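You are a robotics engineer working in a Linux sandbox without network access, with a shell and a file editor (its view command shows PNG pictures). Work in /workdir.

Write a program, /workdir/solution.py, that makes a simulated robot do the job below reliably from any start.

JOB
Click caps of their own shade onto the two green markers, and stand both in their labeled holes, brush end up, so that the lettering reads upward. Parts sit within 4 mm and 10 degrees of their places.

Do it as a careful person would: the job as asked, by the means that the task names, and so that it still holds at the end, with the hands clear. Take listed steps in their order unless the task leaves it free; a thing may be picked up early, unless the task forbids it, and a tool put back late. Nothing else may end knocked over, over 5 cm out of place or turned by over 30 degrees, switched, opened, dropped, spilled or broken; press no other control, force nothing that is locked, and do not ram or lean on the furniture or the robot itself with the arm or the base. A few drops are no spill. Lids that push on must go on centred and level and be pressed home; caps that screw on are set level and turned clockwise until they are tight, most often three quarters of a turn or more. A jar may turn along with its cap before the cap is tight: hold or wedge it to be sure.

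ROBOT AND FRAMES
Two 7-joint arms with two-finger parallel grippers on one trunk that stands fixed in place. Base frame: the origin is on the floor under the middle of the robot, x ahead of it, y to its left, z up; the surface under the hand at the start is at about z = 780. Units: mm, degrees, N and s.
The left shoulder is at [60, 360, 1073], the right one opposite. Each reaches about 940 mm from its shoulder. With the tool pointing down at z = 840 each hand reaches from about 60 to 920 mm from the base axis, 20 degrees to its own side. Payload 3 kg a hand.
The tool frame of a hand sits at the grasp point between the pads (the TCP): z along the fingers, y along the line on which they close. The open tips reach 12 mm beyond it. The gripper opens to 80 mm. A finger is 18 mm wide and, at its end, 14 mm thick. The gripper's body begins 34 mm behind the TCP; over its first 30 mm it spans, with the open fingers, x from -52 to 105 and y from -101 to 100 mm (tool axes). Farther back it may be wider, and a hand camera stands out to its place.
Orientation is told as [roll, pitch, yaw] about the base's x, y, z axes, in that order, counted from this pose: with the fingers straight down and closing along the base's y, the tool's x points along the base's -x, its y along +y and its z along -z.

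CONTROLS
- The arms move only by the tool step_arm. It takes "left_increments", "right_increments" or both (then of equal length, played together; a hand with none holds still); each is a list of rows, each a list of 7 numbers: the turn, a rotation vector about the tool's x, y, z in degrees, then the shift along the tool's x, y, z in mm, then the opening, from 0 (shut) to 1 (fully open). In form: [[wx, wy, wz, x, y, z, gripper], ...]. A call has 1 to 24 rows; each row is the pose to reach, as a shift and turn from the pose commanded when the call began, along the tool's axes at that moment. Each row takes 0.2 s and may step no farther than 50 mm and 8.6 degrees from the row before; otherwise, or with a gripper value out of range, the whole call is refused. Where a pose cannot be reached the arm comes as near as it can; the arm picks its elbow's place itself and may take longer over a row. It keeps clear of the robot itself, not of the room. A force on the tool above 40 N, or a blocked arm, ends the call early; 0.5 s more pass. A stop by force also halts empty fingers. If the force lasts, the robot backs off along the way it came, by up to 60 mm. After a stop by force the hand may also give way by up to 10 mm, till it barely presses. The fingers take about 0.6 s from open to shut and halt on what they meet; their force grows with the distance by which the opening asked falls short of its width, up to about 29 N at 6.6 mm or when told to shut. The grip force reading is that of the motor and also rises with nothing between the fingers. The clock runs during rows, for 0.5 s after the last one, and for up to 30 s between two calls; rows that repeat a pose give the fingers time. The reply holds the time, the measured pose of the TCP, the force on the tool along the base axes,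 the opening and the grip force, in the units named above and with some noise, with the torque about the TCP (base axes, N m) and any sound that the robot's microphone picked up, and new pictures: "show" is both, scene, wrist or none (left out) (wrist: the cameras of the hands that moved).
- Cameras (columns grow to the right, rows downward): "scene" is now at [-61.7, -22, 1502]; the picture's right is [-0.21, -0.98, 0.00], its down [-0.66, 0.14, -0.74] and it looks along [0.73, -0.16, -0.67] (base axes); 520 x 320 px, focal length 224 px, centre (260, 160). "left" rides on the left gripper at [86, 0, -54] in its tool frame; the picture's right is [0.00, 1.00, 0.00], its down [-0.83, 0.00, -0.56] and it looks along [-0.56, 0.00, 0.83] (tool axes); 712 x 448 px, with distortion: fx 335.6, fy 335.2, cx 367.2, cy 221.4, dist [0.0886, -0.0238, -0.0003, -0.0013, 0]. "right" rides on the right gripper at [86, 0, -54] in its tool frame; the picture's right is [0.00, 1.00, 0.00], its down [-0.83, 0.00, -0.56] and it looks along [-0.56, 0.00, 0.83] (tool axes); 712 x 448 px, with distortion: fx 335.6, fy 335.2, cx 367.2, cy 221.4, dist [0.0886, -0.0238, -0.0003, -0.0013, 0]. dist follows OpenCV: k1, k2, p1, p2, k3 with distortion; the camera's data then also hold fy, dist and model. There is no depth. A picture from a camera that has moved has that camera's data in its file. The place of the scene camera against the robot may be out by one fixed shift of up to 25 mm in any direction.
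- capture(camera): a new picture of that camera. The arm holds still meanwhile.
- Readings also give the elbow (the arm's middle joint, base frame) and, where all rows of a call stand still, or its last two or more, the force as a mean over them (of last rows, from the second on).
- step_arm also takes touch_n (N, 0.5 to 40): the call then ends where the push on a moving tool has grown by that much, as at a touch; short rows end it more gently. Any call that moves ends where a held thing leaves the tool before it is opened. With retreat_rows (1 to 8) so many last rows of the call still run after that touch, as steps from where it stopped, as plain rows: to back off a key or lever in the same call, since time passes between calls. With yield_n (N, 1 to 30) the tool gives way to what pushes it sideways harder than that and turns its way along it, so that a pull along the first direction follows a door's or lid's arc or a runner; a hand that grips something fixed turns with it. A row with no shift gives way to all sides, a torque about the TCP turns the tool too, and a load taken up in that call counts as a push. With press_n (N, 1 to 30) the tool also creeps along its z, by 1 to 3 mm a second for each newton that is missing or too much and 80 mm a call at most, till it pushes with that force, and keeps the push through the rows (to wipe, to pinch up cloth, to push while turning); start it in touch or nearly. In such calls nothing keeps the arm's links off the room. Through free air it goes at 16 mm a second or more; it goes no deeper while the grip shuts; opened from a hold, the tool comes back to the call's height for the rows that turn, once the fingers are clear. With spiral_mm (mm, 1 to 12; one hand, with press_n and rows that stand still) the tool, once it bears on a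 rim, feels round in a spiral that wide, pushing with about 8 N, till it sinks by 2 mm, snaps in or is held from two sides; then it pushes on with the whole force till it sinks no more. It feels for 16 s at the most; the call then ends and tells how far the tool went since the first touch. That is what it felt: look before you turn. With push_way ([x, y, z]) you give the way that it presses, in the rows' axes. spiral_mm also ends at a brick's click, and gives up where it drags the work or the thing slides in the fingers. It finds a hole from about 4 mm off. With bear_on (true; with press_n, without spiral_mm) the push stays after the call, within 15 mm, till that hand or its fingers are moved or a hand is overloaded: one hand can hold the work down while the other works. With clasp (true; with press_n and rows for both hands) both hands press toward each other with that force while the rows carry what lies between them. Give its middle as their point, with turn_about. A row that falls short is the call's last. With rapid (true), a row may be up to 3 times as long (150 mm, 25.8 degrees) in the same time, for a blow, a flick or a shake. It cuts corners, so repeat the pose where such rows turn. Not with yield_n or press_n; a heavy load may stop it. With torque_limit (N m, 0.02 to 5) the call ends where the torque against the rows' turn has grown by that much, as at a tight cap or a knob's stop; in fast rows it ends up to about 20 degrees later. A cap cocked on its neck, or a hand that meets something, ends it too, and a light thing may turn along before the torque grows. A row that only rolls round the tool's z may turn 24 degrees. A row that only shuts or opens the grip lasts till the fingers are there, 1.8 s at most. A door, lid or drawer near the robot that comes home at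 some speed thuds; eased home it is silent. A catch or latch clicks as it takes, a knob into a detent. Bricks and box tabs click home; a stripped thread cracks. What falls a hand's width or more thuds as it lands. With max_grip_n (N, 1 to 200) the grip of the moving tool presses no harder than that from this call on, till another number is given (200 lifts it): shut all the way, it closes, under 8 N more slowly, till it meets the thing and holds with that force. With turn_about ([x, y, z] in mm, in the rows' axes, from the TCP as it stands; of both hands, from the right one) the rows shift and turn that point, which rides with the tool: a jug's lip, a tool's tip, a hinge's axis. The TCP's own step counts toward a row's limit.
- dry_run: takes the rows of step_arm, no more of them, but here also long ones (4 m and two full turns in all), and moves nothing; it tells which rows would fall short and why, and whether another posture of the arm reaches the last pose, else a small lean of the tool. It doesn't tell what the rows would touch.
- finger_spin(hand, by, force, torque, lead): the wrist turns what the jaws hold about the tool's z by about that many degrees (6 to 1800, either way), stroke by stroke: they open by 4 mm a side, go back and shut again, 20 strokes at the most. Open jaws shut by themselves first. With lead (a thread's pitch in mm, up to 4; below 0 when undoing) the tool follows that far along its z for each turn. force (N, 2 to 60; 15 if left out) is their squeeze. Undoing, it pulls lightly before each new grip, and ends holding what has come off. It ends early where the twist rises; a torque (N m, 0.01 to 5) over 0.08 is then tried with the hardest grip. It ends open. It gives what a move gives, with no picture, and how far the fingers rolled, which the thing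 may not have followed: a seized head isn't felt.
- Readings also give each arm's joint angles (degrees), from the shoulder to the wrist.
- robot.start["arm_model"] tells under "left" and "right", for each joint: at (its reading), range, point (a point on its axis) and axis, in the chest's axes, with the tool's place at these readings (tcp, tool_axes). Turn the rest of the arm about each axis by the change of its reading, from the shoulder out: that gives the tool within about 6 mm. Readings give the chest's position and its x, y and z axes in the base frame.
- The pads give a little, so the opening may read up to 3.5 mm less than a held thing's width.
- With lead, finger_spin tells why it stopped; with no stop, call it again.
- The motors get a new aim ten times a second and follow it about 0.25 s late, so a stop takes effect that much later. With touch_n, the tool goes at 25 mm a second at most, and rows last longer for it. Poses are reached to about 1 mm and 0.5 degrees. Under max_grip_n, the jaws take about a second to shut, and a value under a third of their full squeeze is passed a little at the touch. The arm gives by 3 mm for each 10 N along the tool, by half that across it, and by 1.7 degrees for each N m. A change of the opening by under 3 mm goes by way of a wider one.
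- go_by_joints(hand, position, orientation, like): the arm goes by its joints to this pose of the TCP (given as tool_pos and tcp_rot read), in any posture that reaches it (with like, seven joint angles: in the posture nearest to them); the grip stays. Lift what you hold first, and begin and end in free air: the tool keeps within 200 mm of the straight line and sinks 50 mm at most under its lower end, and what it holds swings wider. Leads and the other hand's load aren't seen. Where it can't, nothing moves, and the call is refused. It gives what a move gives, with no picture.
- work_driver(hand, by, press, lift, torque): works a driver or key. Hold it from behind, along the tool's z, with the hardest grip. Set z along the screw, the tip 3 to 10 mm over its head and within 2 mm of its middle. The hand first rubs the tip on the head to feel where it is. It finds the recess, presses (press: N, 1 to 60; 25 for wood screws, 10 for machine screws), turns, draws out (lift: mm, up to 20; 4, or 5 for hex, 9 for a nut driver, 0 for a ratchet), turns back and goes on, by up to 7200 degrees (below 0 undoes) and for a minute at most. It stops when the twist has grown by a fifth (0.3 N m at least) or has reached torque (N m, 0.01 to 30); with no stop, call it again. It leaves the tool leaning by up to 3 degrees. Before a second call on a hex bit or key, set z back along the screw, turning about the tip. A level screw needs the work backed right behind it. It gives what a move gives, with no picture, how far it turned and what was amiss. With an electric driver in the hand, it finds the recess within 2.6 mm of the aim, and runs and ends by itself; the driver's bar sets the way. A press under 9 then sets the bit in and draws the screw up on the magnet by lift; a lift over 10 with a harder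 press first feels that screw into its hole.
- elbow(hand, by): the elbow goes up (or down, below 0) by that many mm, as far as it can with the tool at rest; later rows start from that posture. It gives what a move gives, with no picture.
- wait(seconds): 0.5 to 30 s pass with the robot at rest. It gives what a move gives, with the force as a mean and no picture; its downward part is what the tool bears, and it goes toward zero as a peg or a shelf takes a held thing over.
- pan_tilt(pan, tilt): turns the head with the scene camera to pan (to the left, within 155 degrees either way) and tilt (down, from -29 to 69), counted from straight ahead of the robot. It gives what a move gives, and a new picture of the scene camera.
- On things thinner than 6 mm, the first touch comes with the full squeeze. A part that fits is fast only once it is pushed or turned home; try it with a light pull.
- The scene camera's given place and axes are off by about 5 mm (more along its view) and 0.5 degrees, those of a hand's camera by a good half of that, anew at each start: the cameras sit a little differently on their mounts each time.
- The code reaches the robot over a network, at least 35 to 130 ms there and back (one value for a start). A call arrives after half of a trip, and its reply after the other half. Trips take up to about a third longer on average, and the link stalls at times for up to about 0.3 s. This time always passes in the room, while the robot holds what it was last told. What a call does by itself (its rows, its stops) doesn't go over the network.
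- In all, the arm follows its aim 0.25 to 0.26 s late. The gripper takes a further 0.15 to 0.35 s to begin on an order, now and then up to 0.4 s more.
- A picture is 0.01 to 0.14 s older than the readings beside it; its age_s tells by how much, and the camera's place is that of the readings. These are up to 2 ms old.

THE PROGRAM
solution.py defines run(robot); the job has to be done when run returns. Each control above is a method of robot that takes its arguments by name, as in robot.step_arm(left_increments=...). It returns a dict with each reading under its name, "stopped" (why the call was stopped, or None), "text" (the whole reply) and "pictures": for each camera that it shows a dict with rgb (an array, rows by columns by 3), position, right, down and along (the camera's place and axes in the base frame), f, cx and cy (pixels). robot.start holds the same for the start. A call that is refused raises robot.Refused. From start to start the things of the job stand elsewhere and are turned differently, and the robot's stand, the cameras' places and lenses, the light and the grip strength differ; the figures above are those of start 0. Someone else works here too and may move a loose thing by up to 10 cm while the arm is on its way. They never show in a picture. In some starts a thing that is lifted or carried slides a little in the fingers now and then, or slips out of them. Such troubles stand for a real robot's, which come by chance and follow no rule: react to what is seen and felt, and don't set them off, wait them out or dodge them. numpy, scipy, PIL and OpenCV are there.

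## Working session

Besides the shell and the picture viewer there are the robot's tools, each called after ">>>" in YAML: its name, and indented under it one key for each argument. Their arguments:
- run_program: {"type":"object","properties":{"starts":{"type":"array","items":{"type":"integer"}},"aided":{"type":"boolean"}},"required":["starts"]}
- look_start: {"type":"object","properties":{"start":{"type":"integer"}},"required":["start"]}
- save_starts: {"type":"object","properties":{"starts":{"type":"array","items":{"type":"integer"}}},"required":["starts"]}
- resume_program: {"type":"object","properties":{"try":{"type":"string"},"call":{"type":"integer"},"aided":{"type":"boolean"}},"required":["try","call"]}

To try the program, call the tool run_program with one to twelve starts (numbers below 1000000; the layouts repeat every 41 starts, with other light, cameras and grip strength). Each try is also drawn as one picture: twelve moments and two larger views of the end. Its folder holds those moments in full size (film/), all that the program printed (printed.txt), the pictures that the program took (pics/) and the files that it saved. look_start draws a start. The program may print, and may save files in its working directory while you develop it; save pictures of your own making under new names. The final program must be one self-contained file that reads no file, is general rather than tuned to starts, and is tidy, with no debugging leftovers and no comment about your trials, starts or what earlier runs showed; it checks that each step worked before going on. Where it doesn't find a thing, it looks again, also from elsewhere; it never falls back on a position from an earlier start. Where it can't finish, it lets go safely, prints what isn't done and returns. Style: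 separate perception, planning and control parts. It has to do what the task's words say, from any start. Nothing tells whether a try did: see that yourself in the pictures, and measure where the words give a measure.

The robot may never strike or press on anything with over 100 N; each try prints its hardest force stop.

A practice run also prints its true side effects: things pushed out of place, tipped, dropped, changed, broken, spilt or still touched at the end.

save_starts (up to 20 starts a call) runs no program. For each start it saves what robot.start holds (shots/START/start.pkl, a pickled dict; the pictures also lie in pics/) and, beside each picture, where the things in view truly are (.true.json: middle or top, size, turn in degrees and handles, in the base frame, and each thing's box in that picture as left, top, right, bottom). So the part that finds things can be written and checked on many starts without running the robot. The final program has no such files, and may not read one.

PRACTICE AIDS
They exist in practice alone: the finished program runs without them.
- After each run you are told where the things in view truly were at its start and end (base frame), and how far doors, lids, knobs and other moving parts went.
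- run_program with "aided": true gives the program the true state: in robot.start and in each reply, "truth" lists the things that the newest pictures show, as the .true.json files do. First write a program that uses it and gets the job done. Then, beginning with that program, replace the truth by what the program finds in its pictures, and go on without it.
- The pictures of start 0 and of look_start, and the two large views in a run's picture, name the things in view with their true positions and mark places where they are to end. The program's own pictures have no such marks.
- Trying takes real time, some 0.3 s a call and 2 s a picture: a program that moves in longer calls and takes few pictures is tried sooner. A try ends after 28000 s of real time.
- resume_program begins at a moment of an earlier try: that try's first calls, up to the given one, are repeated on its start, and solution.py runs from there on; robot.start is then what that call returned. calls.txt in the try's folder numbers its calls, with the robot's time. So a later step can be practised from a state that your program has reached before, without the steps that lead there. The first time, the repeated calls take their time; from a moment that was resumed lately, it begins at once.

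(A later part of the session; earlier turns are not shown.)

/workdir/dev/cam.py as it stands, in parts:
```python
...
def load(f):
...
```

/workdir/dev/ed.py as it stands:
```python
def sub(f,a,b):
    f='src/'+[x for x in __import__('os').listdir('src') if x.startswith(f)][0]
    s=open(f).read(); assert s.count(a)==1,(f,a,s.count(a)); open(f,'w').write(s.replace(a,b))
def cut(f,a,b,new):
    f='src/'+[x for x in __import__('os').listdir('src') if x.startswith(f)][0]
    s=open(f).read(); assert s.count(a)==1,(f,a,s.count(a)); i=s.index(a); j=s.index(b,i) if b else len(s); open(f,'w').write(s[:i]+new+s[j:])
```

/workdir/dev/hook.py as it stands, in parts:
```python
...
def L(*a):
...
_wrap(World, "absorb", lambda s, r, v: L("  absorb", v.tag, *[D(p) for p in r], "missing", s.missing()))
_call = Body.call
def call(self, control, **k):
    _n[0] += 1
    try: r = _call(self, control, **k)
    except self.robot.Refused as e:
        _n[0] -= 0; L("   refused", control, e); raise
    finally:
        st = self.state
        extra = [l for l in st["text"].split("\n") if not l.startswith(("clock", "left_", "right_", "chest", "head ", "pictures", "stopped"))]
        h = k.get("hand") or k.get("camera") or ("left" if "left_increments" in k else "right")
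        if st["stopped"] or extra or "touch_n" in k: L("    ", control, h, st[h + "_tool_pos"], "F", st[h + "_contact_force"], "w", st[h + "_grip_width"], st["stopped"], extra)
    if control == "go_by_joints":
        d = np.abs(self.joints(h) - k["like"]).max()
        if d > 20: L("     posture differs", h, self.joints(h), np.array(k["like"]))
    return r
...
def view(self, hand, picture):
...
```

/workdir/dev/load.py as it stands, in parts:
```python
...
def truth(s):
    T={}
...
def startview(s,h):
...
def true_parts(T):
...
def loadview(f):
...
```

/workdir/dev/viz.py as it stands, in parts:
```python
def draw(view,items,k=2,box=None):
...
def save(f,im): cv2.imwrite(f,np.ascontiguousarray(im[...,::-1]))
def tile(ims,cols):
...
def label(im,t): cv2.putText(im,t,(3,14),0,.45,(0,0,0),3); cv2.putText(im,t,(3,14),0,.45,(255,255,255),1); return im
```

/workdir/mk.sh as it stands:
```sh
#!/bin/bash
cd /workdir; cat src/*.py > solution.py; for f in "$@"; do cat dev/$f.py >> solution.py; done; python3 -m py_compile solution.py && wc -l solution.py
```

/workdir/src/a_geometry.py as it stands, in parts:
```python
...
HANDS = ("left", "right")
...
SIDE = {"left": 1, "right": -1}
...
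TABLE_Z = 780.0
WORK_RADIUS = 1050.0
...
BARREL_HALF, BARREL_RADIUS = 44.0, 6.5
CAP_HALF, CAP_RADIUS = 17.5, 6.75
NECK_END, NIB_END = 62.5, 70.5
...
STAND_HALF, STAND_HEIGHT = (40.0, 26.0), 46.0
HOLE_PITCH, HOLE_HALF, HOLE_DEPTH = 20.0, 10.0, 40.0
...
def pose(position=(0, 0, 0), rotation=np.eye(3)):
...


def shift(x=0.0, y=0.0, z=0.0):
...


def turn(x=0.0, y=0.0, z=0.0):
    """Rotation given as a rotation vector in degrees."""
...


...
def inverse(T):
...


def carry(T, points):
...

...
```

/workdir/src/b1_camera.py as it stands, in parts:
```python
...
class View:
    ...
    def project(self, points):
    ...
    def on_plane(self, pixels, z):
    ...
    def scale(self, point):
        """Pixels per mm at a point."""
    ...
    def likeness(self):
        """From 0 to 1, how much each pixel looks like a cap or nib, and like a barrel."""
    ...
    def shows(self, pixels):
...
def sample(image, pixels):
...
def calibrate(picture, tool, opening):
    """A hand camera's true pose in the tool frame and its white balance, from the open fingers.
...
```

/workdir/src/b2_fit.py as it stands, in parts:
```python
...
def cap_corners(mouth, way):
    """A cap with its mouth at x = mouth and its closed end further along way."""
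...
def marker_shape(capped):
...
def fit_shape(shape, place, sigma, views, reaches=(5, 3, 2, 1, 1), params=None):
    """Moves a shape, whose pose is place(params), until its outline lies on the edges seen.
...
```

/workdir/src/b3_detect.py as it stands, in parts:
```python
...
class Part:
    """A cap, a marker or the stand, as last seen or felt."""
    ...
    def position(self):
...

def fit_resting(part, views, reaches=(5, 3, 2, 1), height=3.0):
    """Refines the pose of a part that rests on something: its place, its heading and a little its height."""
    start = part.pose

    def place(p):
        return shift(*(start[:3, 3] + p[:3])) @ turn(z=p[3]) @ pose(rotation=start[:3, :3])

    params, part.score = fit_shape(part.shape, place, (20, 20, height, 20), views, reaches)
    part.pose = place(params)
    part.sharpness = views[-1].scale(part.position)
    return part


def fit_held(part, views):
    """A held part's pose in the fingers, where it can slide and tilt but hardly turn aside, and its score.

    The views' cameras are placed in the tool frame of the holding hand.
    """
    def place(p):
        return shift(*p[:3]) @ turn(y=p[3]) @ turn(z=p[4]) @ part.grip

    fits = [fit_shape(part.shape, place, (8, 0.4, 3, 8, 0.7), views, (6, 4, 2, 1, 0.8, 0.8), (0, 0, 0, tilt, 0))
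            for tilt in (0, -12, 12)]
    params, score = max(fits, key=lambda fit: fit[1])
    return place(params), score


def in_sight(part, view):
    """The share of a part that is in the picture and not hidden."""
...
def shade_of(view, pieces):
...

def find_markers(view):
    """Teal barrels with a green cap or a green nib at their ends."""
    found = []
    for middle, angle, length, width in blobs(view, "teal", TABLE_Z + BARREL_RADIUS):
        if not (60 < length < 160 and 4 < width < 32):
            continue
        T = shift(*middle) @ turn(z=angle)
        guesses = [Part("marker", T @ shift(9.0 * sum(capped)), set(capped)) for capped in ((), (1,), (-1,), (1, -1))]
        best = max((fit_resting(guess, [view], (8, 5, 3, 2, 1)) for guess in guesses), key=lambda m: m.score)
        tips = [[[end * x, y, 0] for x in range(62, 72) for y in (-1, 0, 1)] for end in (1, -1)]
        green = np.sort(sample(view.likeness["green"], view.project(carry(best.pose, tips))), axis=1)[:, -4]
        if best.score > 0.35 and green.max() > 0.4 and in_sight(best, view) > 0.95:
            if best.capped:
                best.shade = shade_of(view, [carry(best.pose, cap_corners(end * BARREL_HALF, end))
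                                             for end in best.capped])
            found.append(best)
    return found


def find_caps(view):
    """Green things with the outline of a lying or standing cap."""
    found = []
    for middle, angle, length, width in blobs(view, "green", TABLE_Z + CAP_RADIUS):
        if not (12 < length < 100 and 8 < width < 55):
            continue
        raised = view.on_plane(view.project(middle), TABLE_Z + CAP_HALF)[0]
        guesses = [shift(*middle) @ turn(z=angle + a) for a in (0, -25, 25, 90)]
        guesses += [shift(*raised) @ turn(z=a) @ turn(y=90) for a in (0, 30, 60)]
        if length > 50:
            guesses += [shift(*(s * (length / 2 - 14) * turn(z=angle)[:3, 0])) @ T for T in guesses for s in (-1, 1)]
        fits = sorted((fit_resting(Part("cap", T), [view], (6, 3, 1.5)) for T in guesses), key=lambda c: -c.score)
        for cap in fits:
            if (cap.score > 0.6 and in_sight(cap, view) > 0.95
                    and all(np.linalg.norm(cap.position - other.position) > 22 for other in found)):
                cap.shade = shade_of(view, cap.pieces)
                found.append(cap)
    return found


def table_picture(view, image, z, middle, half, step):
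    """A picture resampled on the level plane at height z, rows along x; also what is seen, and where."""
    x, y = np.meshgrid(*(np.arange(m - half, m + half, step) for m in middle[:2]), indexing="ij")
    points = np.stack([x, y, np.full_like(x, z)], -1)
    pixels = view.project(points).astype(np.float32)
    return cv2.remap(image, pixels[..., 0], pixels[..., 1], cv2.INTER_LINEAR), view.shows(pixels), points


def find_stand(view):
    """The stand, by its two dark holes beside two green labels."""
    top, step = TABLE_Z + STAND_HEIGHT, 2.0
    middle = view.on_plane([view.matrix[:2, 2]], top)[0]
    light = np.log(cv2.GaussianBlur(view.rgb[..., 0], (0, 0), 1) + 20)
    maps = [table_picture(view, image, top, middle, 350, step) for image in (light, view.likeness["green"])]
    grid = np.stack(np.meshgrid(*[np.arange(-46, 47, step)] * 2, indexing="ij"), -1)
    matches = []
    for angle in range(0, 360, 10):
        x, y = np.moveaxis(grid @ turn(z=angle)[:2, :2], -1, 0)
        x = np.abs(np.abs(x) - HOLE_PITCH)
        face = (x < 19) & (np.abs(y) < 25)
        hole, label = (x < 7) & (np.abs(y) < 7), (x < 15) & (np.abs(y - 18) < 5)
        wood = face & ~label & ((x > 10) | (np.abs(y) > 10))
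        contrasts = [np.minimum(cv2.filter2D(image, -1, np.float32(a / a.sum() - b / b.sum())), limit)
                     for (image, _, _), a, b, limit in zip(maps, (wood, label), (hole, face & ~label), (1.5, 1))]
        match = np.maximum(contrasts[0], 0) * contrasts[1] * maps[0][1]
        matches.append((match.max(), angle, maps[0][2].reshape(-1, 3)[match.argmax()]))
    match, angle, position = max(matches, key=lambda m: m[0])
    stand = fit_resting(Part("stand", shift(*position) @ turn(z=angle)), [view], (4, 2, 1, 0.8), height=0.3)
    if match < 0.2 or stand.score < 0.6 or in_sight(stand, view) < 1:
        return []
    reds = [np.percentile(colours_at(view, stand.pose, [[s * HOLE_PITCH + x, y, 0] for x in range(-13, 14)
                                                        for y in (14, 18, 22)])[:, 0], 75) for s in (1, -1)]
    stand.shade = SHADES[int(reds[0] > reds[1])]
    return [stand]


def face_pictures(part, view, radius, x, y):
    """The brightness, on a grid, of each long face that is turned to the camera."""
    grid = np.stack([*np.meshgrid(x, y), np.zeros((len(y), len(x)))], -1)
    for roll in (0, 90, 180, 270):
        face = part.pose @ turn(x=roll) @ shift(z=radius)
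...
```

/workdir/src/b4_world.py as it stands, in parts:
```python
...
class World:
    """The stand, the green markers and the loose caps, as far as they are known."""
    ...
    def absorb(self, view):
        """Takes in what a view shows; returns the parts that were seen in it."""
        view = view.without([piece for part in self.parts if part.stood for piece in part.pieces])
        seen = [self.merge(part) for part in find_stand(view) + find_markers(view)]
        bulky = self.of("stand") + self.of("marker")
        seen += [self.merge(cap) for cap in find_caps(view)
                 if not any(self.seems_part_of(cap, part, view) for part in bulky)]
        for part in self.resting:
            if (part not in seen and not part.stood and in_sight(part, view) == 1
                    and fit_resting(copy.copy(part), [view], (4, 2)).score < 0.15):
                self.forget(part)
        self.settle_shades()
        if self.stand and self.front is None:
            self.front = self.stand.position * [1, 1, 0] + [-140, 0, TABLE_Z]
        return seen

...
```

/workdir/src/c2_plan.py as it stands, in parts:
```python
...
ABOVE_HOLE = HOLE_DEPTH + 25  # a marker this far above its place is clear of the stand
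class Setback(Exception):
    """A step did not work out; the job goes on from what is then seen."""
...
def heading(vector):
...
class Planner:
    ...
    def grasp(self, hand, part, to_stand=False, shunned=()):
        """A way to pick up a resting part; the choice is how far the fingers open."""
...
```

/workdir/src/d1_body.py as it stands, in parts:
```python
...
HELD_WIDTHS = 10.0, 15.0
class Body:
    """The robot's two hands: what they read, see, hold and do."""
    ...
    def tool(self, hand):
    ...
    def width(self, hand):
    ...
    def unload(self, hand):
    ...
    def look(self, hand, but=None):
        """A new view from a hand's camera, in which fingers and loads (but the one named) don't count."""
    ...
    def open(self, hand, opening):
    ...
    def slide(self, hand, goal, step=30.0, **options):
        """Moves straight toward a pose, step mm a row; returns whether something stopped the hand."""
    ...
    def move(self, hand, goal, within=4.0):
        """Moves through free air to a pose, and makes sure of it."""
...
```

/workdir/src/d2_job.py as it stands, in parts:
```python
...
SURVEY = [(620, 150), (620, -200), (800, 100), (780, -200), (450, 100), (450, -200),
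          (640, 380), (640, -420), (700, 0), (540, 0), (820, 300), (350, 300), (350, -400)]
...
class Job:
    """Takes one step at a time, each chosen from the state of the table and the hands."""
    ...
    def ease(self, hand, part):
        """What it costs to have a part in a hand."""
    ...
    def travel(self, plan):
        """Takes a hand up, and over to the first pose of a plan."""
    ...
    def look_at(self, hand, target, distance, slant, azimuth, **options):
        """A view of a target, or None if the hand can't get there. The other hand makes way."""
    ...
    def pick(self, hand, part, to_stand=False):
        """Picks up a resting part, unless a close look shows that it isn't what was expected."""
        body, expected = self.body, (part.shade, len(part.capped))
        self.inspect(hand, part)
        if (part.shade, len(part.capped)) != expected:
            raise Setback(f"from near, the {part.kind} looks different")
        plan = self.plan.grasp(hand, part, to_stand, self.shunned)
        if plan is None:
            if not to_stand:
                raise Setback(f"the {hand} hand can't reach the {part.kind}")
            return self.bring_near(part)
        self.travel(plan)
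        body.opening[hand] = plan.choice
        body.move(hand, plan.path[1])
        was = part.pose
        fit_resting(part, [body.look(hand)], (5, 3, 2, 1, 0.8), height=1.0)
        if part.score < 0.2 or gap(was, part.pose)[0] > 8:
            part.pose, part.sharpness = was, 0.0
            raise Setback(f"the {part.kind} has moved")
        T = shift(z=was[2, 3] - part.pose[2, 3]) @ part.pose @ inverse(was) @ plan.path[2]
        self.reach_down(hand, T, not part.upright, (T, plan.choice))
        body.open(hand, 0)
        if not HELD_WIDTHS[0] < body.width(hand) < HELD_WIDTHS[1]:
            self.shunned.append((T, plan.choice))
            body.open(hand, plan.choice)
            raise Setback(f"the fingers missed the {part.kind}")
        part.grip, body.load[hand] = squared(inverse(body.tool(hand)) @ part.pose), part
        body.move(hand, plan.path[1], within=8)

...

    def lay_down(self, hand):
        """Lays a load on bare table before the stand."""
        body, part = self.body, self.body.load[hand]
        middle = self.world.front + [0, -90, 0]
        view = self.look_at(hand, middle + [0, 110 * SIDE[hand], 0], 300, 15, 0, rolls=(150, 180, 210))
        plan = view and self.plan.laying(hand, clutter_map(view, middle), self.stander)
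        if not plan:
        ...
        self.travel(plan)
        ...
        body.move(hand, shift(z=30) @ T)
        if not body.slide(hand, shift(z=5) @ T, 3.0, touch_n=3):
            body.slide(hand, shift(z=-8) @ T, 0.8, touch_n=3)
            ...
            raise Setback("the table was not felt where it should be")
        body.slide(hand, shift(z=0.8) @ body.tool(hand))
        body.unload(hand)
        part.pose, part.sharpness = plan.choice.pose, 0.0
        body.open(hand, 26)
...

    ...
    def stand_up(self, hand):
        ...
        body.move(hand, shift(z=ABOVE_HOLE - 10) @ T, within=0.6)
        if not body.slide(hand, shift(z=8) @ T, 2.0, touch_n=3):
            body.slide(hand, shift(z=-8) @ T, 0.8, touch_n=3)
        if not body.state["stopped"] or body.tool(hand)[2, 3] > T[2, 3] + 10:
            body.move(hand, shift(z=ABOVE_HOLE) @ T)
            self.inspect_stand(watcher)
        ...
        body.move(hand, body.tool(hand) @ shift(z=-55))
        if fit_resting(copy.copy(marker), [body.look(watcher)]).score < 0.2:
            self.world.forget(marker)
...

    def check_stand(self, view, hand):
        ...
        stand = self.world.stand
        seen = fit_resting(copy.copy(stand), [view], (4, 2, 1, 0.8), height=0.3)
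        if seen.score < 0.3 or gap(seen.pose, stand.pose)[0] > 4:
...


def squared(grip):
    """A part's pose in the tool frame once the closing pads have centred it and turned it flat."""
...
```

```bash
cd /workdir; ls runs/011_start1 | head -30; head -30 runs/011_start1/log.txt | cut -c1-420; tail -1 runs/011_start1/log.txt
cat > show.py <<'E'
# show.py out.png k cols files...  : views with the detections drawn
exec(open('dev/load.py').read())
ims=[]
for f in sys.argv[4:]:
    v,d=loadview(f); P=find_markers(v)+find_caps(v)+find_stand(v)
    for p in P: print(f[-30:],p.kind,p.shade,p.position,sorted(p.capped),round(p.score,2))
    ims.append(label(draw(v,[(p.shape,p.pose) for p in P],k=float(sys.argv[2])),f[-40:]))
save(sys.argv[1],tile(ims,int(sys.argv[3])))
E
OMP_NUM_THREADS=1 python3 show.py v/m.png 1 2 $(ls runs/011_start1/v*.pkl | head -6)
```

```text
calls.txt
film
film.png
log.txt
pics
printed.txt
solution.py
v000_left_calibrate.pkl
v000_right_calibrate.pkl
v003_left_survey.pkl
v006_right_survey.pkl
v010_left_inspect.pkl
v015_left_inspect.pkl
v019_left_inspect.pkl
v023_left_inspect.pkl
v027_left_inspect.pkl
v031_left_inspect.pkl
v035_left_inspect.pkl
v039_left_inspect.pkl
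v043_left_inspect.pkl
v047_left_inspect.pkl
v051_left_inspect.pkl
v055_left_inspect.pkl
v059_left_inspect.pkl
v063_left_inspect.pkl
v067_left_inspect.pkl
v071_left_inspect.pkl
v075_left_inspect.pkl
v079_left_inspect.pkl
v083_left_inspect.pkl
[0s #0]   absorb v000_left_calibrate <dark stand [560.2 262.  826. ] h90 up0.00 c[] s0.97 l0.00> <dark marker [656.1 146.1 778.2] h147 up0.00 c[1] s0.74 l0.00> <light cap [755.4 172.5 782.8] h147 up0.00 c[] s0.99 l0.00> <light cap [639.2  72.2 789.7] h145 up0.00 c[] s0.96 l0.00> <dark cap [534.5 154.2 801.7] h10 up-1.00 c[] s1.00 l0.00> missing ['the light green marker']
[0s #0]   absorb v000_right_calibrate missing ['the light green marker']
[11s #3]      capture left [621.5, 150.6, 972.1] F [0.3, -0.7, 0.3] w 80.2 None ['taken']
[11s #3]   absorb v003_left_survey <dark stand [560.  262.1 826. ] h90 up0.00 c[] s0.96 l0.00> <dark marker [650.8 150.1 782.7] h147 up0.00 c[1] s0.69 l0.00> <light cap [752.5 174.2 783.8] h147 up0.00 c[] s1.00 l0.00> <light cap [639.6  71.1 790.2] h144 up0.00 c[] s0.83 l0.00> <dark cap [536.7 151.9 806.9] h-3 up-1.00 c[] s0.92 l0.00> missing ['the light green marker']
[19s #6]      capture right [621.1, -198.6, 969.1] F [0.8, -0.3, 0.9] w 80.1 None ['taken']
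[19s #6]   absorb v006_right_survey <light marker [ 590.7 -188.5  779.9] h76 up0.00 c[] s0.80 l0.00> missing []
[19s #6] pick left <dark marker [650.8 150.1 782.7] h147 up0.00 c[1] s0.69 l0.00>
[30s #9]      step_arm left [659.3, 166.4, 889.3] F [-0.2, 0.4, -0.9] w 80.2 None ["left joints allow a turn about the tool's z of: [310.0, -60.0]"]
[30s #10]      capture left [659.3, 166.4, 889.3] F [-0.2, 0.4, -0.9] w 80.2 None ['taken']
[30s #10]   absorb v010_left_inspect <dark marker [657.6 151.7 769.1] h147 up0.00 c[] s0.58 l0.00> <light cap [750.9 174.5 785.3] h147 up0.00 c[] s0.95 l0.00> <dark cap [598.7 182.4 787.3] h147 up0.00 c[] s0.70 l0.00> <dark cap [537.2 151.  800.5] h3 up-1.00 c[] s0.91 l0.00> <light cap [640.5  70.5 788.3] h145 up0.00 c[] s0.86 l0.00> missing []
[34s #11]      step_arm left [660.4, 167.9, 922.5] F [0.3, -1.0, 0.4] w 80.2 None ["left joints allow a turn about the tool's z of: [310.0, -60.0]"]
[41s #14]      step_arm left [654.3, 145.8, 877.5] F [0.1, 0.2, -0.3] w 80.2 None ["left joints allow a turn about the tool's z of: [140.0, -250.0]"]
[41s #15]      capture left [654.3, 145.8, 877.5] F [0.1, 0.2, -0.3] w 80.2 None ['taken']
[41s #15]   absorb v015_left_inspect <dark marker [649.7 138.4 771.3] h-33 up0.00 c[] s0.48 l0.31> <light cap [640.5  70.5 788.3] h145 up0.00 c[] s0.86 l0.00> <dark cap [599.8 182.  788.3] h148 up0.00 c[] s0.78 l0.00> <light cap [749.7 173.9 787.7] h147 up0.00 c[] s0.88 l0.00> missing []
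[41s #15]   inspected <dark marker [649.7 138.4 771.3] h-33 up0.00 c[] s0.48 l0.83>
[41s #15] !! SETBACK in pick from near, the marker looks different
[41s #15] bring_near <light marker [ 590.7 -188.5  779.9] h76 up0.00 c[] s0.80 l0.00>
[41s #15] pick left <light marker [ 590.7 -188.5  779.9] h76 up0.00 c[] s0.80 l0.00>
[47s #16]      step_arm left [652.8, 147.2, 923.3] F [-1.1, -0.2, -0.5] w 80.2 None ["left joints allow a turn about the tool's z of: [140.0, -250.0]"]
[51s #18]      step_arm left [546.6, -133.4, 862.9] F [-0.3, -0.1, 0.6] w 80.2 None ["left joints allow a turn about the tool's z of: [150.0, -280.0]"]
[51s #19]      capture left [546.6, -133.4, 862.9] F [-0.3, -0.1, 0.6] w 80.2 None ['taken']
[51s #19]   absorb v019_left_inspect <light marker [ 593.7 -188.9  778.8] h76 up0.00 c[] s0.46 l0.00> missing []
[51s #19]   inspected <light marker [ 593.7 -188.9  778.8] h76 up0.00 c[] s0.46 l1.60>
[51s #19] !! SETBACK in pick the left hand can't reach the marker
[51s #19] bring_near <light marker [ 593.7 -188.9  778.8] h76 up0.00 c[] s0.46 l1.60>
[51s #19] pick left <light marker [ 593.7 -188.9  778.8] h76 up0.00 c[] s0.46 l1.60>
[57s #20]      step_arm left [548.7, -133.4, 938.2] F [0.4, 0.6, -0.2] w 80.2 None ["left joints allow a turn about the tool's z of: [50.0, -360.0]"]
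[59s #22]      step_arm left [551.7, -131.3, 861.0] F [-0.3, 0.6, -0.9] w 80.2 None ["left joints allow a turn about the tool's z of: [150.0, -280.0]"]
[59s #23]      capture left [551.7, -131.3, 861.0] F [-0.3, 0.6, -0.9] w 80.2 None ['taken']
[59s #23]   absorb v023_left_inspect missing []
[326s #154] END real 370 cpu 150 undone ['dark', 'light']
start1/v000_left_calibrate.pkl marker dark [656.1 146.1 778.2] [1] 0.74
start1/v000_left_calibrate.pkl cap light [755.4 172.5 782.8] [] 0.99
start1/v000_left_calibrate.pkl cap light [639.2  72.2 789.7] [] 0.96
start1/v000_left_calibrate.pkl cap dark [587.2 190.1 805.6] [] 0.89
start1/v000_left_calibrate.pkl cap dark [534.5 154.2 801.7] [] 1.0
start1/v000_left_calibrate.pkl stand dark [560.2 262.  826. ] [] 0.97
11_start1/v003_left_survey.pkl marker dark [650.8 150.1 782.7] [1] 0.69
11_start1/v003_left_survey.pkl cap light [752.5 174.2 783.8] [] 1.0
11_start1/v003_left_survey.pkl cap light [639.6  71.1 790.2] [] 0.83
11_start1/v003_left_survey.pkl cap dark [597.3 181.3 795.2] [] 0.92
11_start1/v003_left_survey.pkl cap light [540.3 263.  773.9] [] 0.8
11_start1/v003_left_survey.pkl cap dark [541.  298.1 798.5] [] 0.77
11_start1/v003_left_survey.pkl cap dark [536.7 151.9 806.9] [] 0.92
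11_start1/v003_left_survey.pkl stand dark [560.  262.1 826. ] [] 0.96
1_start1/v006_right_survey.pkl marker  [ 590.7 -188.5  779.9] [] 0.8
1_start1/v010_left_inspect.pkl marker  [657.6 151.7 769.1] [] 0.58
1_start1/v010_left_inspect.pkl cap light [750.9 174.5 785.3] [] 0.95
1_start1/v010_left_inspect.pkl cap dark [598.7 182.4 787.3] [] 0.7
1_start1/v010_left_inspect.pkl cap dark [537.2 151.  800.5] [] 0.91
1_start1/v010_left_inspect.pkl cap light [640.5  70.5 788.3] [] 0.86
1_start1/v015_left_inspect.pkl marker  [649.7 138.4 771.3] [] 0.48
1_start1/v015_left_inspect.pkl cap light [641.3  71.2 788.5] [] 0.89
1_start1/v015_left_inspect.pkl cap dark [599.8 182.  788.3] [] 0.78
1_start1/v015_left_inspect.pkl cap light [749.7 173.9 787.7] [] 0.88
```

View /workdir/v/m.png

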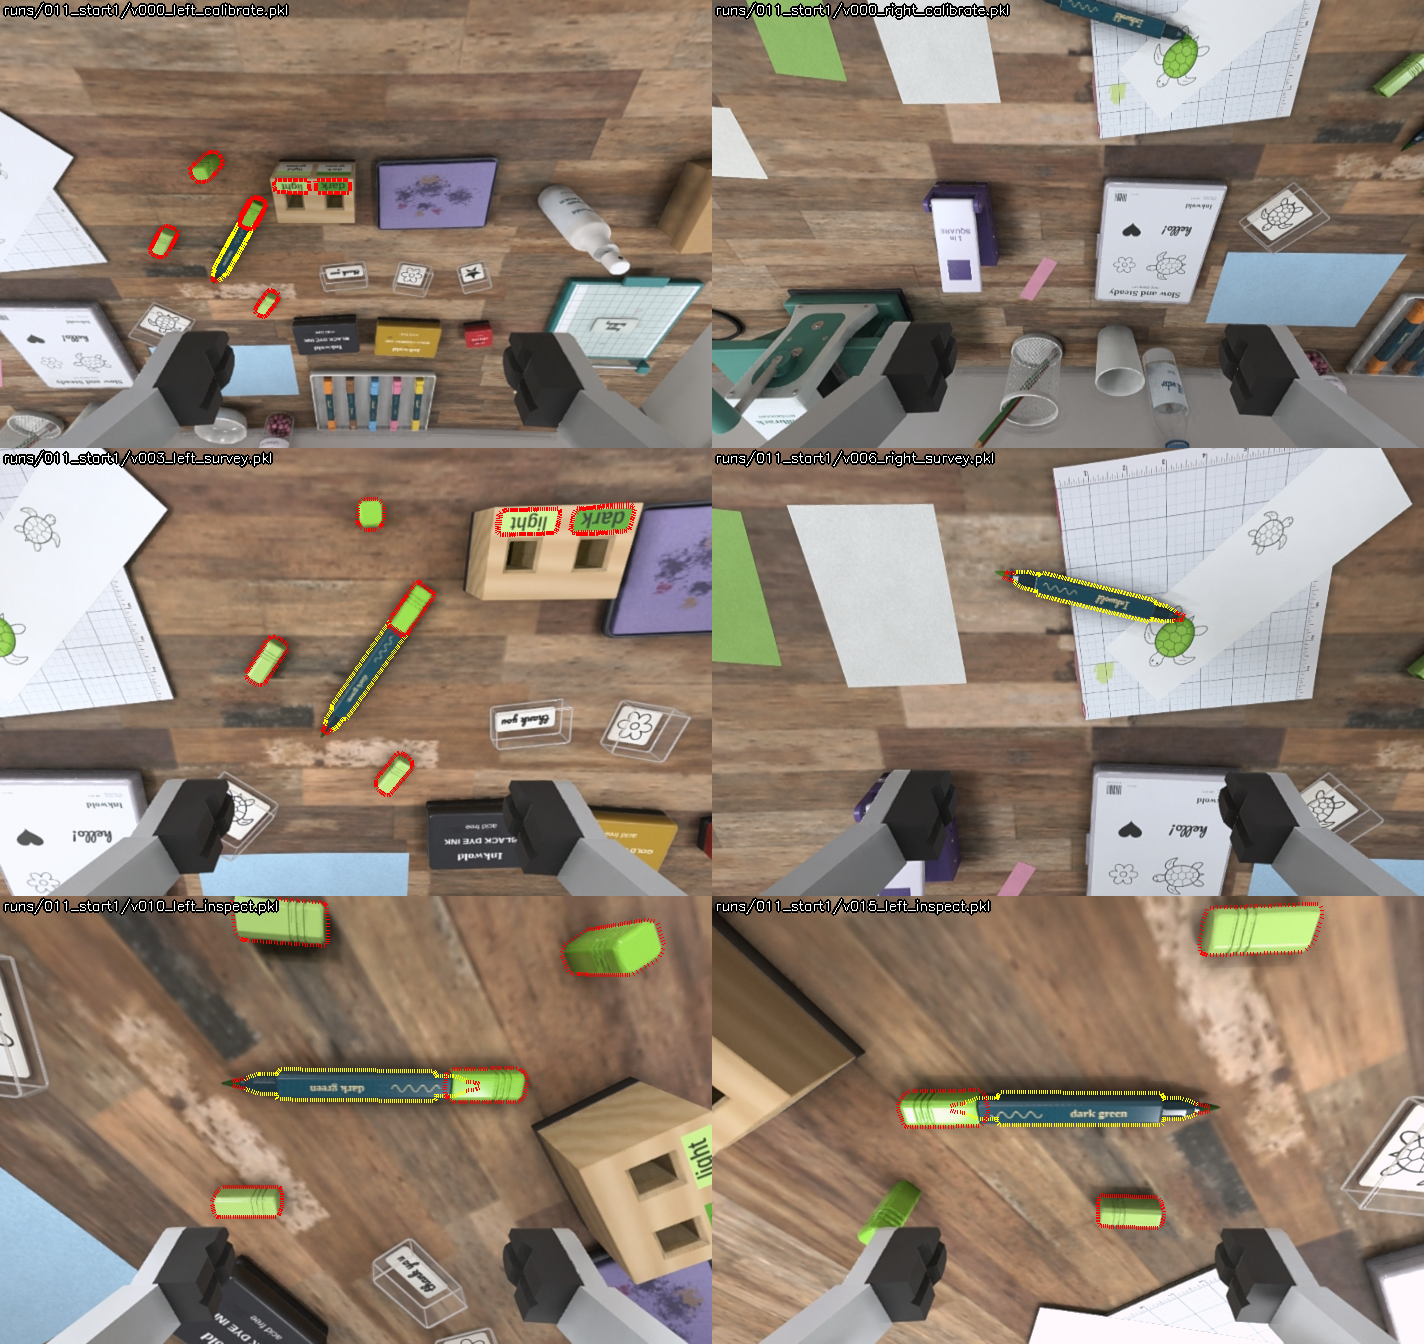

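```bash
cd /workdir; python3 - <<'E'
exec(open('dev/ed.py').read())
cut('b3','def fit_resting','def fit_held','''def fit_resting(part, view, reaches=(5, 3, 2, 1), shape=None):
    """Refines the place and heading of a part that rests on something."""
    start = part.pose

    def place(p):
        return shift(*(start[:3, 3] + [p[0], p[1], 0])) @ turn(z=p[2]) @ pose(rotation=start[:3, :3])

    params, part.score = fit_shape(shape or part.shape, place, (20, 20, 20), [view], reaches)
    part.pose = place(params)
    part.sharpness = view.scale(part.position)
    return part


''')
cut('b3','def find_markers','def find_caps','''def table_picture(view, image, z, middle, half, step):
    """A picture resampled on the level plane at height z, rows along x; also what is seen, and where."""
    x, y = np.meshgrid(*(np.arange(m - half, m + half, step) for m in middle[:2]), indexing="ij")
    points = np.stack([x, y, np.full_like(x, z)], -1)
    pixels = view.project(points).astype(np.float32)
    return cv2.remap(image, pixels[..., 0], pixels[..., 1], cv2.INTER_LINEAR), view.shows(pixels), points


def contrast(image, inner, outer):
    """At each pixel, the mean under one mask less the mean under another."""
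    return cv2.filter2D(image, -1, np.float32(inner / inner.sum() - outer / outer.sum()))


def scan_plane(view, images, z, angles, match):
    """Slides and turns a pattern over the plane at height z; yields its best scores and poses, best first.

    match gets the resampled images and the pattern's own x and y, and gives a score for each place.
    """
    middle = view.on_plane([view.matrix[:2, 2]], z)[0]
    maps, seen, points = zip(*(table_picture(view, image, z, middle, 340, 2.0) for image in images))
    grid = np.stack(np.meshgrid(*[np.arange(-46, 47, 2.0)] * 2, indexing="ij"), -1)
    scores = np.array([match(*maps, *np.moveaxis(grid @ turn(z=angle)[:2, :2], -1, 0)) for angle in angles])
    best, points = scores.max(0) * seen[0] * (np.hypot(*points[0].T[:2]).T < WORK_RADIUS), points[0]
    while True:
        i, j = np.unravel_index(best.argmax(), best.shape)
        T = shift(*points[i, j]) @ turn(z=angles[scores[:, i, j].argmax()])
        yield best[i, j], T
        best[np.all(np.abs(carry(inverse(T), points.reshape(-1, 3))[:, :2]) < (90, 14), 1).reshape(best.shape)] = 0


def marker_along(view, T):
    """The marker, with or without caps, that best explains the colours along a line."""
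    x, y = np.meshgrid(np.arange(-115, 116.0), np.arange(-6, 6.1))
    pixels = view.project(carry(T, np.stack([x, y, 0 * x], -1)))
    teal, green = (2 * np.sort(sample(view.likeness[colour], pixels), axis=0)[-5:].mean(0) - 0.8
                   for colour in ("teal", "green"))

    def agreement(guess):
        offset, capped = guess
        at = x[0] - offset
        low, high = (BARREL_HALF if end in capped else NECK_END - 2 for end in (-1, 1))
        return (teal[(at > -low) & (at < high)].sum()
                + sum(green[np.abs(end * at - BARREL_HALF - CAP_HALF) < CAP_HALF].sum() for end in capped))

    offset, capped = max(itertools.product(range(-35, 36), ((), (1,), (-1,), (1, -1))), key=agreement)
    return Part("marker", T @ shift(offset), set(capped))


def find_markers(view):
    """Teal barrels with a green cap or a green nib at an end."""
    def bar(teal, x, y):
        flanks = [contrast(teal, (np.abs(x) < 44) & (np.abs(y) < 5), (np.abs(x) < 44) & (np.abs(y - side) < 3))
                  for side in (-14, 14)]
        return np.minimum(*flanks)

    found, scan = [], scan_plane(view, [view.likeness["teal"]], TABLE_Z + BARREL_RADIUS + 1, range(0, 180, 9), bar)
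    for match, T in itertools.islice(scan, 6):
        if match < 0.25:
            break
        barrel = fit_resting(Part("marker", T), view, (5, 3), marker_shape(())[:1])
        marker = fit_resting(marker_along(view, barrel.pose), view, (4, 3, 2, 1))
        tips = [[[end * x, y, 0] for x in range(62, 72) for y in (-1, 0, 1)] for end in (1, -1)]
        green = np.sort(sample(view.likeness["green"], view.project(carry(marker.pose, tips))), axis=1)[:, -4]
        if marker.score > 0.3 and green.max() > 0.4 and in_sight(marker, view) > 0.95 and marker.sharpness > 0.7:
            if marker.capped:
                marker.shade = shade_of(view, [carry(marker.pose, cap_corners(end * BARREL_HALF, end))
                                               for end in marker.capped])
            found.append(marker)
    return found


''')
sub('b3','fit_resting(Part("cap", T), [view], (6, 3, 1.5))','fit_resting(Part("cap", T), view, (6, 3, 1.5))')
s=open('src/b3_detect.py').read()
i=s.index('def table_picture',s.index('def find_caps')); j=s.index('    reds = [np.perc')
s=s[:i]+'''def find_stand(view):
    """The stand, by its two dark holes beside two green labels."""
    def top(light, green, x, y):
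        x = np.abs(np.abs(x) - HOLE_PITCH)
        face = (x < 19) & (np.abs(y) < 25)
        hole, label = (x < 7) & (np.abs(y) < 7), (x < 15) & (np.abs(y - 18) < 5)
        wood = face & ~label & ((x > 10) | (np.abs(y) > 10))
        return np.clip(contrast(light, wood, hole), 0, 1.5) * contrast(green, label, face & ~label)

    light = np.log(cv2.GaussianBlur(view.rgb[..., 0], (0, 0), 1) + 20)
    match, T = next(scan_plane(view, [light, view.likeness["green"]], TABLE_Z + STAND_HEIGHT, range(0, 360, 10), top))
    stand = fit_resting(Part("stand", T), view, (4, 2, 1, 0.8))
    if match < 0.15 or stand.score < 0.6 or in_sight(stand, view) < 1:
        return []
'''+s[j:]
open('src/b3_detect.py','w').write(s)
sub('b4','fit_resting(copy.copy(part), [view], (4, 2))','fit_resting(copy.copy(part), view, (4, 2))')
sub('d2','fit_resting(part, [body.look(hand)], (5, 3, 2, 1, 0.8), height=1.0)','fit_resting(part, body.look(hand), (5, 3, 2, 1, 0.8))')
sub('d2','fit_resting(copy.copy(marker), [body.look(watcher)])','fit_resting(copy.copy(marker), body.look(watcher))')
sub('d2','fit_resting(copy.copy(stand), [view], (4, 2, 1, 0.8), height=0.3)','fit_resting(copy.copy(stand), view, (4, 2, 1, 0.8))')
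cut('d2','        T = shift(z=was[2, 3]','    def lay_down','''        T = part.pose @ inverse(was) @ plan.path[2]
        body.move(hand, shift(z=28) @ T, within=0.8)
        self.lower(hand, T, 0 if part.upright else 5)
        body.open(hand, 0)
        if not HELD_WIDTHS[0] < body.width(hand) < HELD_WIDTHS[1]:
            self.shunned.append((T, plan.choice))
            body.open(hand, plan.choice)
            raise Setback(f"the fingers missed the {part.kind}")
        part.grip, body.load[hand] = squared(inverse(T) @ part.pose), part
        body.move(hand, plan.path[1], within=8)

    def lower(self, hand, T, beyond):
        """Lowers a hand toward a pose, and up to some mm beyond, till it touches; then eases off.

        Returns how far above the pose it touched, or None.
        """
        body = self.body
        if body.slide(hand, shift(z=6) @ T, 2.5, touch_n=3) or body.slide(hand, shift(z=-beyond) @ T, 0.8, touch_n=3):
            height = body.tool(hand)[2, 3] - T[2, 3]
            body.slide(hand, shift(z=1.2) @ body.tool(hand))
            return height

''')
cut('d2','''        if not body.slide(hand, shift(z=5) @ T, 3.0''','''        body.unload(hand)
        part.pose''','''        if self.lower(hand, T, 8) is None:
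            raise Setback("the table was not felt where it should be")
''')
cut('d2','''        if not body.slide(hand, shift(z=8) @ T, 2.0''','''            body.move(hand, shift(z=ABOVE_HOLE) @ T)''','''        height = self.lower(hand, T, 10)
        if height is None or height > 10:
''')
sub('d2','''        body.slide(hand, shift(z=0.8) @ body.tool(hand))
        body.unload(hand)
        marker.stood''','''        body.unload(hand)
        marker.stood''')
s=open('dev/hook.py').read()
s=s.replace('"pictures", "stopped"))]','"pictures", "stopped", "taken", "left joints", "right joints"))]')
s=s.replace("_call = Body.call","MAX_SETBACKS = 8\n_call = Body.call")
open('dev/hook.py','w').write(s)
E
OMP_NUM_THREADS=1 python3 show.py v/m.png 1 2 $(ls runs/011_start1/v*.pkl | head -10) | grep marker
cat > t_det.py <<'E'
exec(open('dev/load.py').read())
t0=time.time(); n=0
for s in range(int(sys.argv[1]),int(sys.argv[2])):
    T=true_parts(truth(s))
    for h in HANDS:
        v=startview(s,h); w=World(); seen=w.absorb(v)
        for p in seen:
            t=min([t for t in T if t.kind==p.kind],key=lambda t:np.linalg.norm(t.position-p.position)); d=np.linalg.norm((t.position-p.position)[:2])
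            n+=1
            if d>5 or p.shade not in ('',t.shade) or len(p.capped)!=len(t.capped) or p.upright!=t.upright: print(s,h,'BAD',p.kind,p.shade,t.shade,p.capped,p.upright,t.upright,round(d,1),round(p.score,2),round(p.sharpness,2),(p.position-w.stand.position) if w.stand else p.position)
        for t in T:
            if in_sight(t,v)==1 and not any(p.kind==t.kind and np.linalg.norm(t.position-p.position)<20 for p in seen): print(s,h,'miss',t.kind,t.shade,round(v.scale(t.position),2))
print(n,time.time()-t0)
E
export OMP_NUM_THREADS=1; python3 t_det.py 0 20 > v/p0.txt &  python3 t_det.py 20 40 > v/p1.txt; wait; cat v/p0.txt v/p1.txt
```

```text
start1/v000_left_calibrate.pkl marker dark [650.4 149.6 787.5] [1] 0.72
start1/v000_left_calibrate.pkl marker dark [643.5 154.1 787.5] [1] 0.63
11_start1/v003_left_survey.pkl marker dark [650.  149.4 787.5] [1] 0.68
11_start1/v003_left_survey.pkl marker dark [641.3 155.  787.5] [1] 0.51
1_start1/v006_right_survey.pkl marker  [ 589.4 -189.5  787.5] [] 0.78
1_start1/v010_left_inspect.pkl marker dark [649.9 148.8 787.5] [1] 0.47
1_start1/v015_left_inspect.pkl marker dark [650.7 148.6 787.5] [1] 0.4
1_start1/v019_left_inspect.pkl marker  [ 590.3 -189.3  787.5] [] 0.47
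1_start1/v023_left_inspect.pkl marker  [ 590.4 -189.1  787.5] [] 0.46
1_start1/v027_left_inspect.pkl marker  [ 588.5 -189.1  787.5] [] 0.49
1_start1/v031_left_inspect.pkl marker  [ 590.3 -189.1  787.5] [] 0.47
0 left BAD marker dark dark {1} False False 7.8 0.55 0.81 [  74.4 -115.6  -38.5]
0 left BAD marker dark dark {1} False False 7.8 0.55 0.81 [  74.4 -115.6  -38.5]
0 left BAD cap light light set() True False 10.3 0.64 0.85 [ 55.5  13.8 -28.5]
0 right BAD marker dark light {1} False False 6.1 0.39 0.73 [ 714.6 -324.1  787.5]
0 right BAD cap light light set() False False 6.4 0.64 0.68 [773.1 115.7 786.8]
0 right BAD cap dark dark set() False True 66.9 0.96 0.71 [737.9  21.4 786.8]
0 right miss marker dark 0.66
1 left BAD marker dark dark {1} False False 8.5 0.63 0.8 [  83.3 -107.9  -38.5]
1 left BAD marker dark dark {1} False False 8.5 0.63 0.8 [  83.3 -107.9  -38.5]
2 right BAD marker dark light {1} False False 10.3 0.36 0.76 [  17.4 -438.4  -38.5]
2 right BAD cap dark dark set() False True 71.2 0.76 0.71 [ 72.6 -53.9 -39.2]
2 right miss marker dark 0.66
4 left BAD marker  dark set() False False 425.9 0.38 0.71 [943.3 306.5 787.5]
7 left BAD cap light light set() True False 9.7 0.87 0.77 [ 130.8 -174.   -28.5]
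7 right BAD marker dark dark {1} False False 11.6 0.39 0.82 [647.8  90.3 787.5]
7 right BAD marker dark dark {1} False False 11.6 0.39 0.82 [647.8  90.3 787.5]
8 left BAD cap dark dark set() False True 71.0 0.81 0.72 [ 55.7 -76.6 -39.2]
8 left miss marker dark 0.68
11 left BAD cap light light set() True False 8.7 0.87 0.81 [ 125.1 -163.5  -28.5]
14 left BAD marker dark dark {1} False False 6.0 0.65 0.81 [  89.  -117.7  -38.5]
14 left BAD marker dark dark {1} False False 6.0 0.65 0.81 [  89.  -117.7  -38.5]
14 right BAD marker dark light {1} False False 7.0 0.41 0.71 [  -1.9 -444.5  -38.5]
14 right BAD cap dark dark set() False True 67.7 0.91 0.67 [ 43.1 -86.1 -39.2]
16 left BAD marker dark dark {1} False False 7.1 0.64 0.8 [ 76.6 -99.2 -38.5]
16 left BAD marker dark dark {1} False False 7.1 0.64 0.8 [ 76.6 -99.2 -38.5]
16 left BAD marker light dark set() False False 25.6 0.38 0.77 [ 106.9 -111.5  -38.5]
16 left BAD cap light light set() True False 9.4 0.98 0.75 [147.4 -51.1 -28.5]
17 left BAD cap dark dark set() False True 69.1 0.78 0.63 [ 66.5 -83.2 -39.2]
17 left miss marker dark 0.6
17 left miss cap light 0.59
17 left miss cap light 0.59
18 left BAD marker dark dark {1} False False 6.9 0.69 0.91 [  74.4 -101.2  -38.5]
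18 left BAD marker dark dark {1} False False 6.9 0.69 0.91 [  74.4 -101.2  -38.5]
19 right BAD cap dark light set() False False 60.2 0.91 0.82 [709.2  20.8 786.8]
173 136.65933895111084
21 left BAD cap light light set() False False 5.0 0.99 0.65 [137.4 -87.8 -39.2]
21 left BAD cap dark dark set() True True 68.8 0.9 0.73 [ 45.4 -84.7 -28.5]
21 left miss marker dark 0.67
21 right BAD marker dark light {1} False False 9.7 0.41 0.78 [ 650.8 -181.3  787.5]
21 right BAD cap dark dark set() False True 69.4 0.9 0.72 [710.4 124.  786.8]
21 right miss marker dark 0.67
22 left BAD cap dark dark set() False True 71.1 0.96 0.72 [ 37.5 -82.6 -39.2]
22 left miss marker dark 0.68
22 right BAD marker dark light {1} False False 11.0 0.36 0.82 [ 725.2 -128.6  787.5]
23 right BAD marker light dark {1} False False 0.7 0.69 0.8 [708.1 186.7 787.5]
25 left BAD cap dark dark set() False True 69.6 0.95 0.67 [ 61.9 -79.4 -39.2]
25 left BAD cap light light set() True False 23.1 0.66 0.72 [  15.3 -147.6  -28.5]
25 left miss marker dark 0.64
25 right BAD marker dark light {1} False False 12.8 0.37 0.75 [750.4 -97.  787.5]
25 right BAD cap dark dark set() False True 72.2 0.86 0.73 [770.9 237.4 786.8]
26 left BAD cap light light set() True False 11.1 0.87 0.86 [ 137.2 -204.   -28.5]
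27 left BAD marker dark dark {1} False False 7.6 0.63 0.84 [  81.6 -114.7  -38.5]
27 left BAD marker dark dark {1} False False 7.6 0.63 0.84 [  81.6 -114.7  -38.5]
27 left BAD cap light light set() True False 9.5 0.89 0.82 [ 115.3 -168.9  -28.5]
28 left BAD cap dark dark set() False True 72.6 0.8 0.74 [ 51.2 -89.  -39.2]
28 left miss marker dark 0.7
28 right BAD marker dark dark {1} False False 11.4 0.49 0.79 [649.7  92.  787.5]
28 right BAD marker dark dark {1} False False 11.4 0.49 0.79 [649.7  92.  787.5]
29 left BAD cap light light set() True False 12.6 0.83 0.81 [ 130.1 -179.9  -28.5]
30 left BAD cap dark dark set() False True 69.1 0.81 0.69 [ 50.2 -91.  -39.2]
30 left miss marker light 0.74
30 left miss marker dark 0.65
30 right BAD marker dark dark {1} False False 12.1 0.46 0.82 [698.9 142.  787.5]
30 right BAD marker dark dark {1} False False 12.1 0.46 0.82 [698.9 142.  787.5]
31 left BAD cap dark dark set() True True 64.4 0.79 0.74 [ 42.5 -85.3 -28.5]
31 left miss marker dark 0.68
31 right BAD marker dark light {1} False False 14.6 0.34 0.77 [ 698.  -314.3  787.5]
31 right miss cap dark 0.84
32 right BAD marker dark dark {1} False False 15.8 0.34 0.78 [646.4  95.2 787.5]
32 right BAD marker dark light {1} False False 12.0 0.36 0.86 [ 579.7 -192.5  787.5]
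32 right BAD marker dark dark {1} False False 15.8 0.34 0.78 [646.4  95.2 787.5]
34 right BAD marker dark light {1} False False 10.4 0.37 0.91 [ 583.4 -152.9  787.5]
35 right BAD marker dark light {1} False False 11.5 0.31 0.86 [ 619.  -329.3  787.5]
36 left BAD cap dark dark set() True True 65.4 0.97 0.75 [ 26.2 -91.  -28.5]
36 left miss marker dark 0.68
36 right BAD marker dark dark {1} False False 20.0 0.4 0.73 [727.9  41.3 787.5]
36 right BAD marker dark light {1} False False 10.4 0.38 0.8 [ 652.6 -264.5  787.5]
36 right BAD marker dark dark {1} False False 20.0 0.4 0.73 [727.9  41.3 787.5]
36 right BAD cap light light set() False False 5.4 0.96 0.67 [797.4  94.2 786.8]
36 right miss marker dark 0.71
37 right BAD marker dark light {1} False False 10.8 0.38 0.75 [ 719.1 -248.9  787.5]
38 left BAD cap light light set() True False 8.7 0.92 0.82 [ 155.8 -138.7  -28.5]
38 right BAD marker dark light {1} False False 9.4 0.33 0.96 [ 638.6 -125.7  787.5]
185 142.06257104873657
```

```bash
cd /workdir; cat > dev/collect.py <<'E'


def true_parts(T):
    P=[]
    for n,t in T.items():
        sh=n.split()[0]
        if n.endswith('green marker'): P.append(Part('marker',shift(*t['centre'])@turn(z=t['yaw']+90)@shift(-15),{-1} if sh=='dark' else set(),shade=sh))
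        elif n.endswith('tip cap') and n!='dark green fine tip cap':
            P.append(Part('cap',shift(*t['centre'])@(turn(z=t['yaw']-90) if t['tilt']>45 else turn(z=t['yaw'])@turn(y=90)),shade=sh))
        elif n=='wooden marker stand': P.append(Part('stand',shift(*t['centre'])@shift(z=23)@turn(z=t['yaw']+180),shade='dark'))
    return P
def run(robot):
    job=_job[0]=Job(robot); b=job.body; w=job.world; T={}
    def note():
        t=b.state['truth']; T.update({x['name']:x for x in (t['things'] if isinstance(t,dict) else t)}); w.parts=true_parts(T)
    for h in HANDS: b.calibrate(h)
    note(); w.front=w.stand.position*[1,1,0]+[-140,0,TABLE_Z]
    def survey():
        for spot in SURVEY[:4]:
            h='left' if spot[1]>0 else 'right'
            job.look_at(h,(*spot,TABLE_Z),270,15,0,rolls=(150,180,210)); note()
    survey()
    def inspect(h,part):
        across = heading(part.position) if part.upright else heading(part.pose[:3, 1])
        across += 180 * (np.cos(np.radians(across - heading(part.position - [0, 360 * SIDE[h], 0]))) < 0)
        for slant,turned in ((40 if part.upright else 18,0),(25,180)):
            job.look_at(h,part.position,150 if part.kind=='cap' else 180,slant,across+turned)
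    def hover(h,part):
        pl=job.plan.grasp(h,part)
        if pl: job.travel(pl); b.opening[h]=pl.choice; b.move(h,pl.path[1]); b.look(h)
    for part in sorted(w.parts,key=lambda p:p.position[1]):
        if part.kind=='stand': continue
        h=min(HANDS,key=lambda h:job.ease(h,part))
        try: inspect(h,part); hover(h,part)
        except Setback as e: L('setback',e)
    L('END',time.time()-_t0)
E
./mk.sh hook collect
```

```text
1701 solution.py
```

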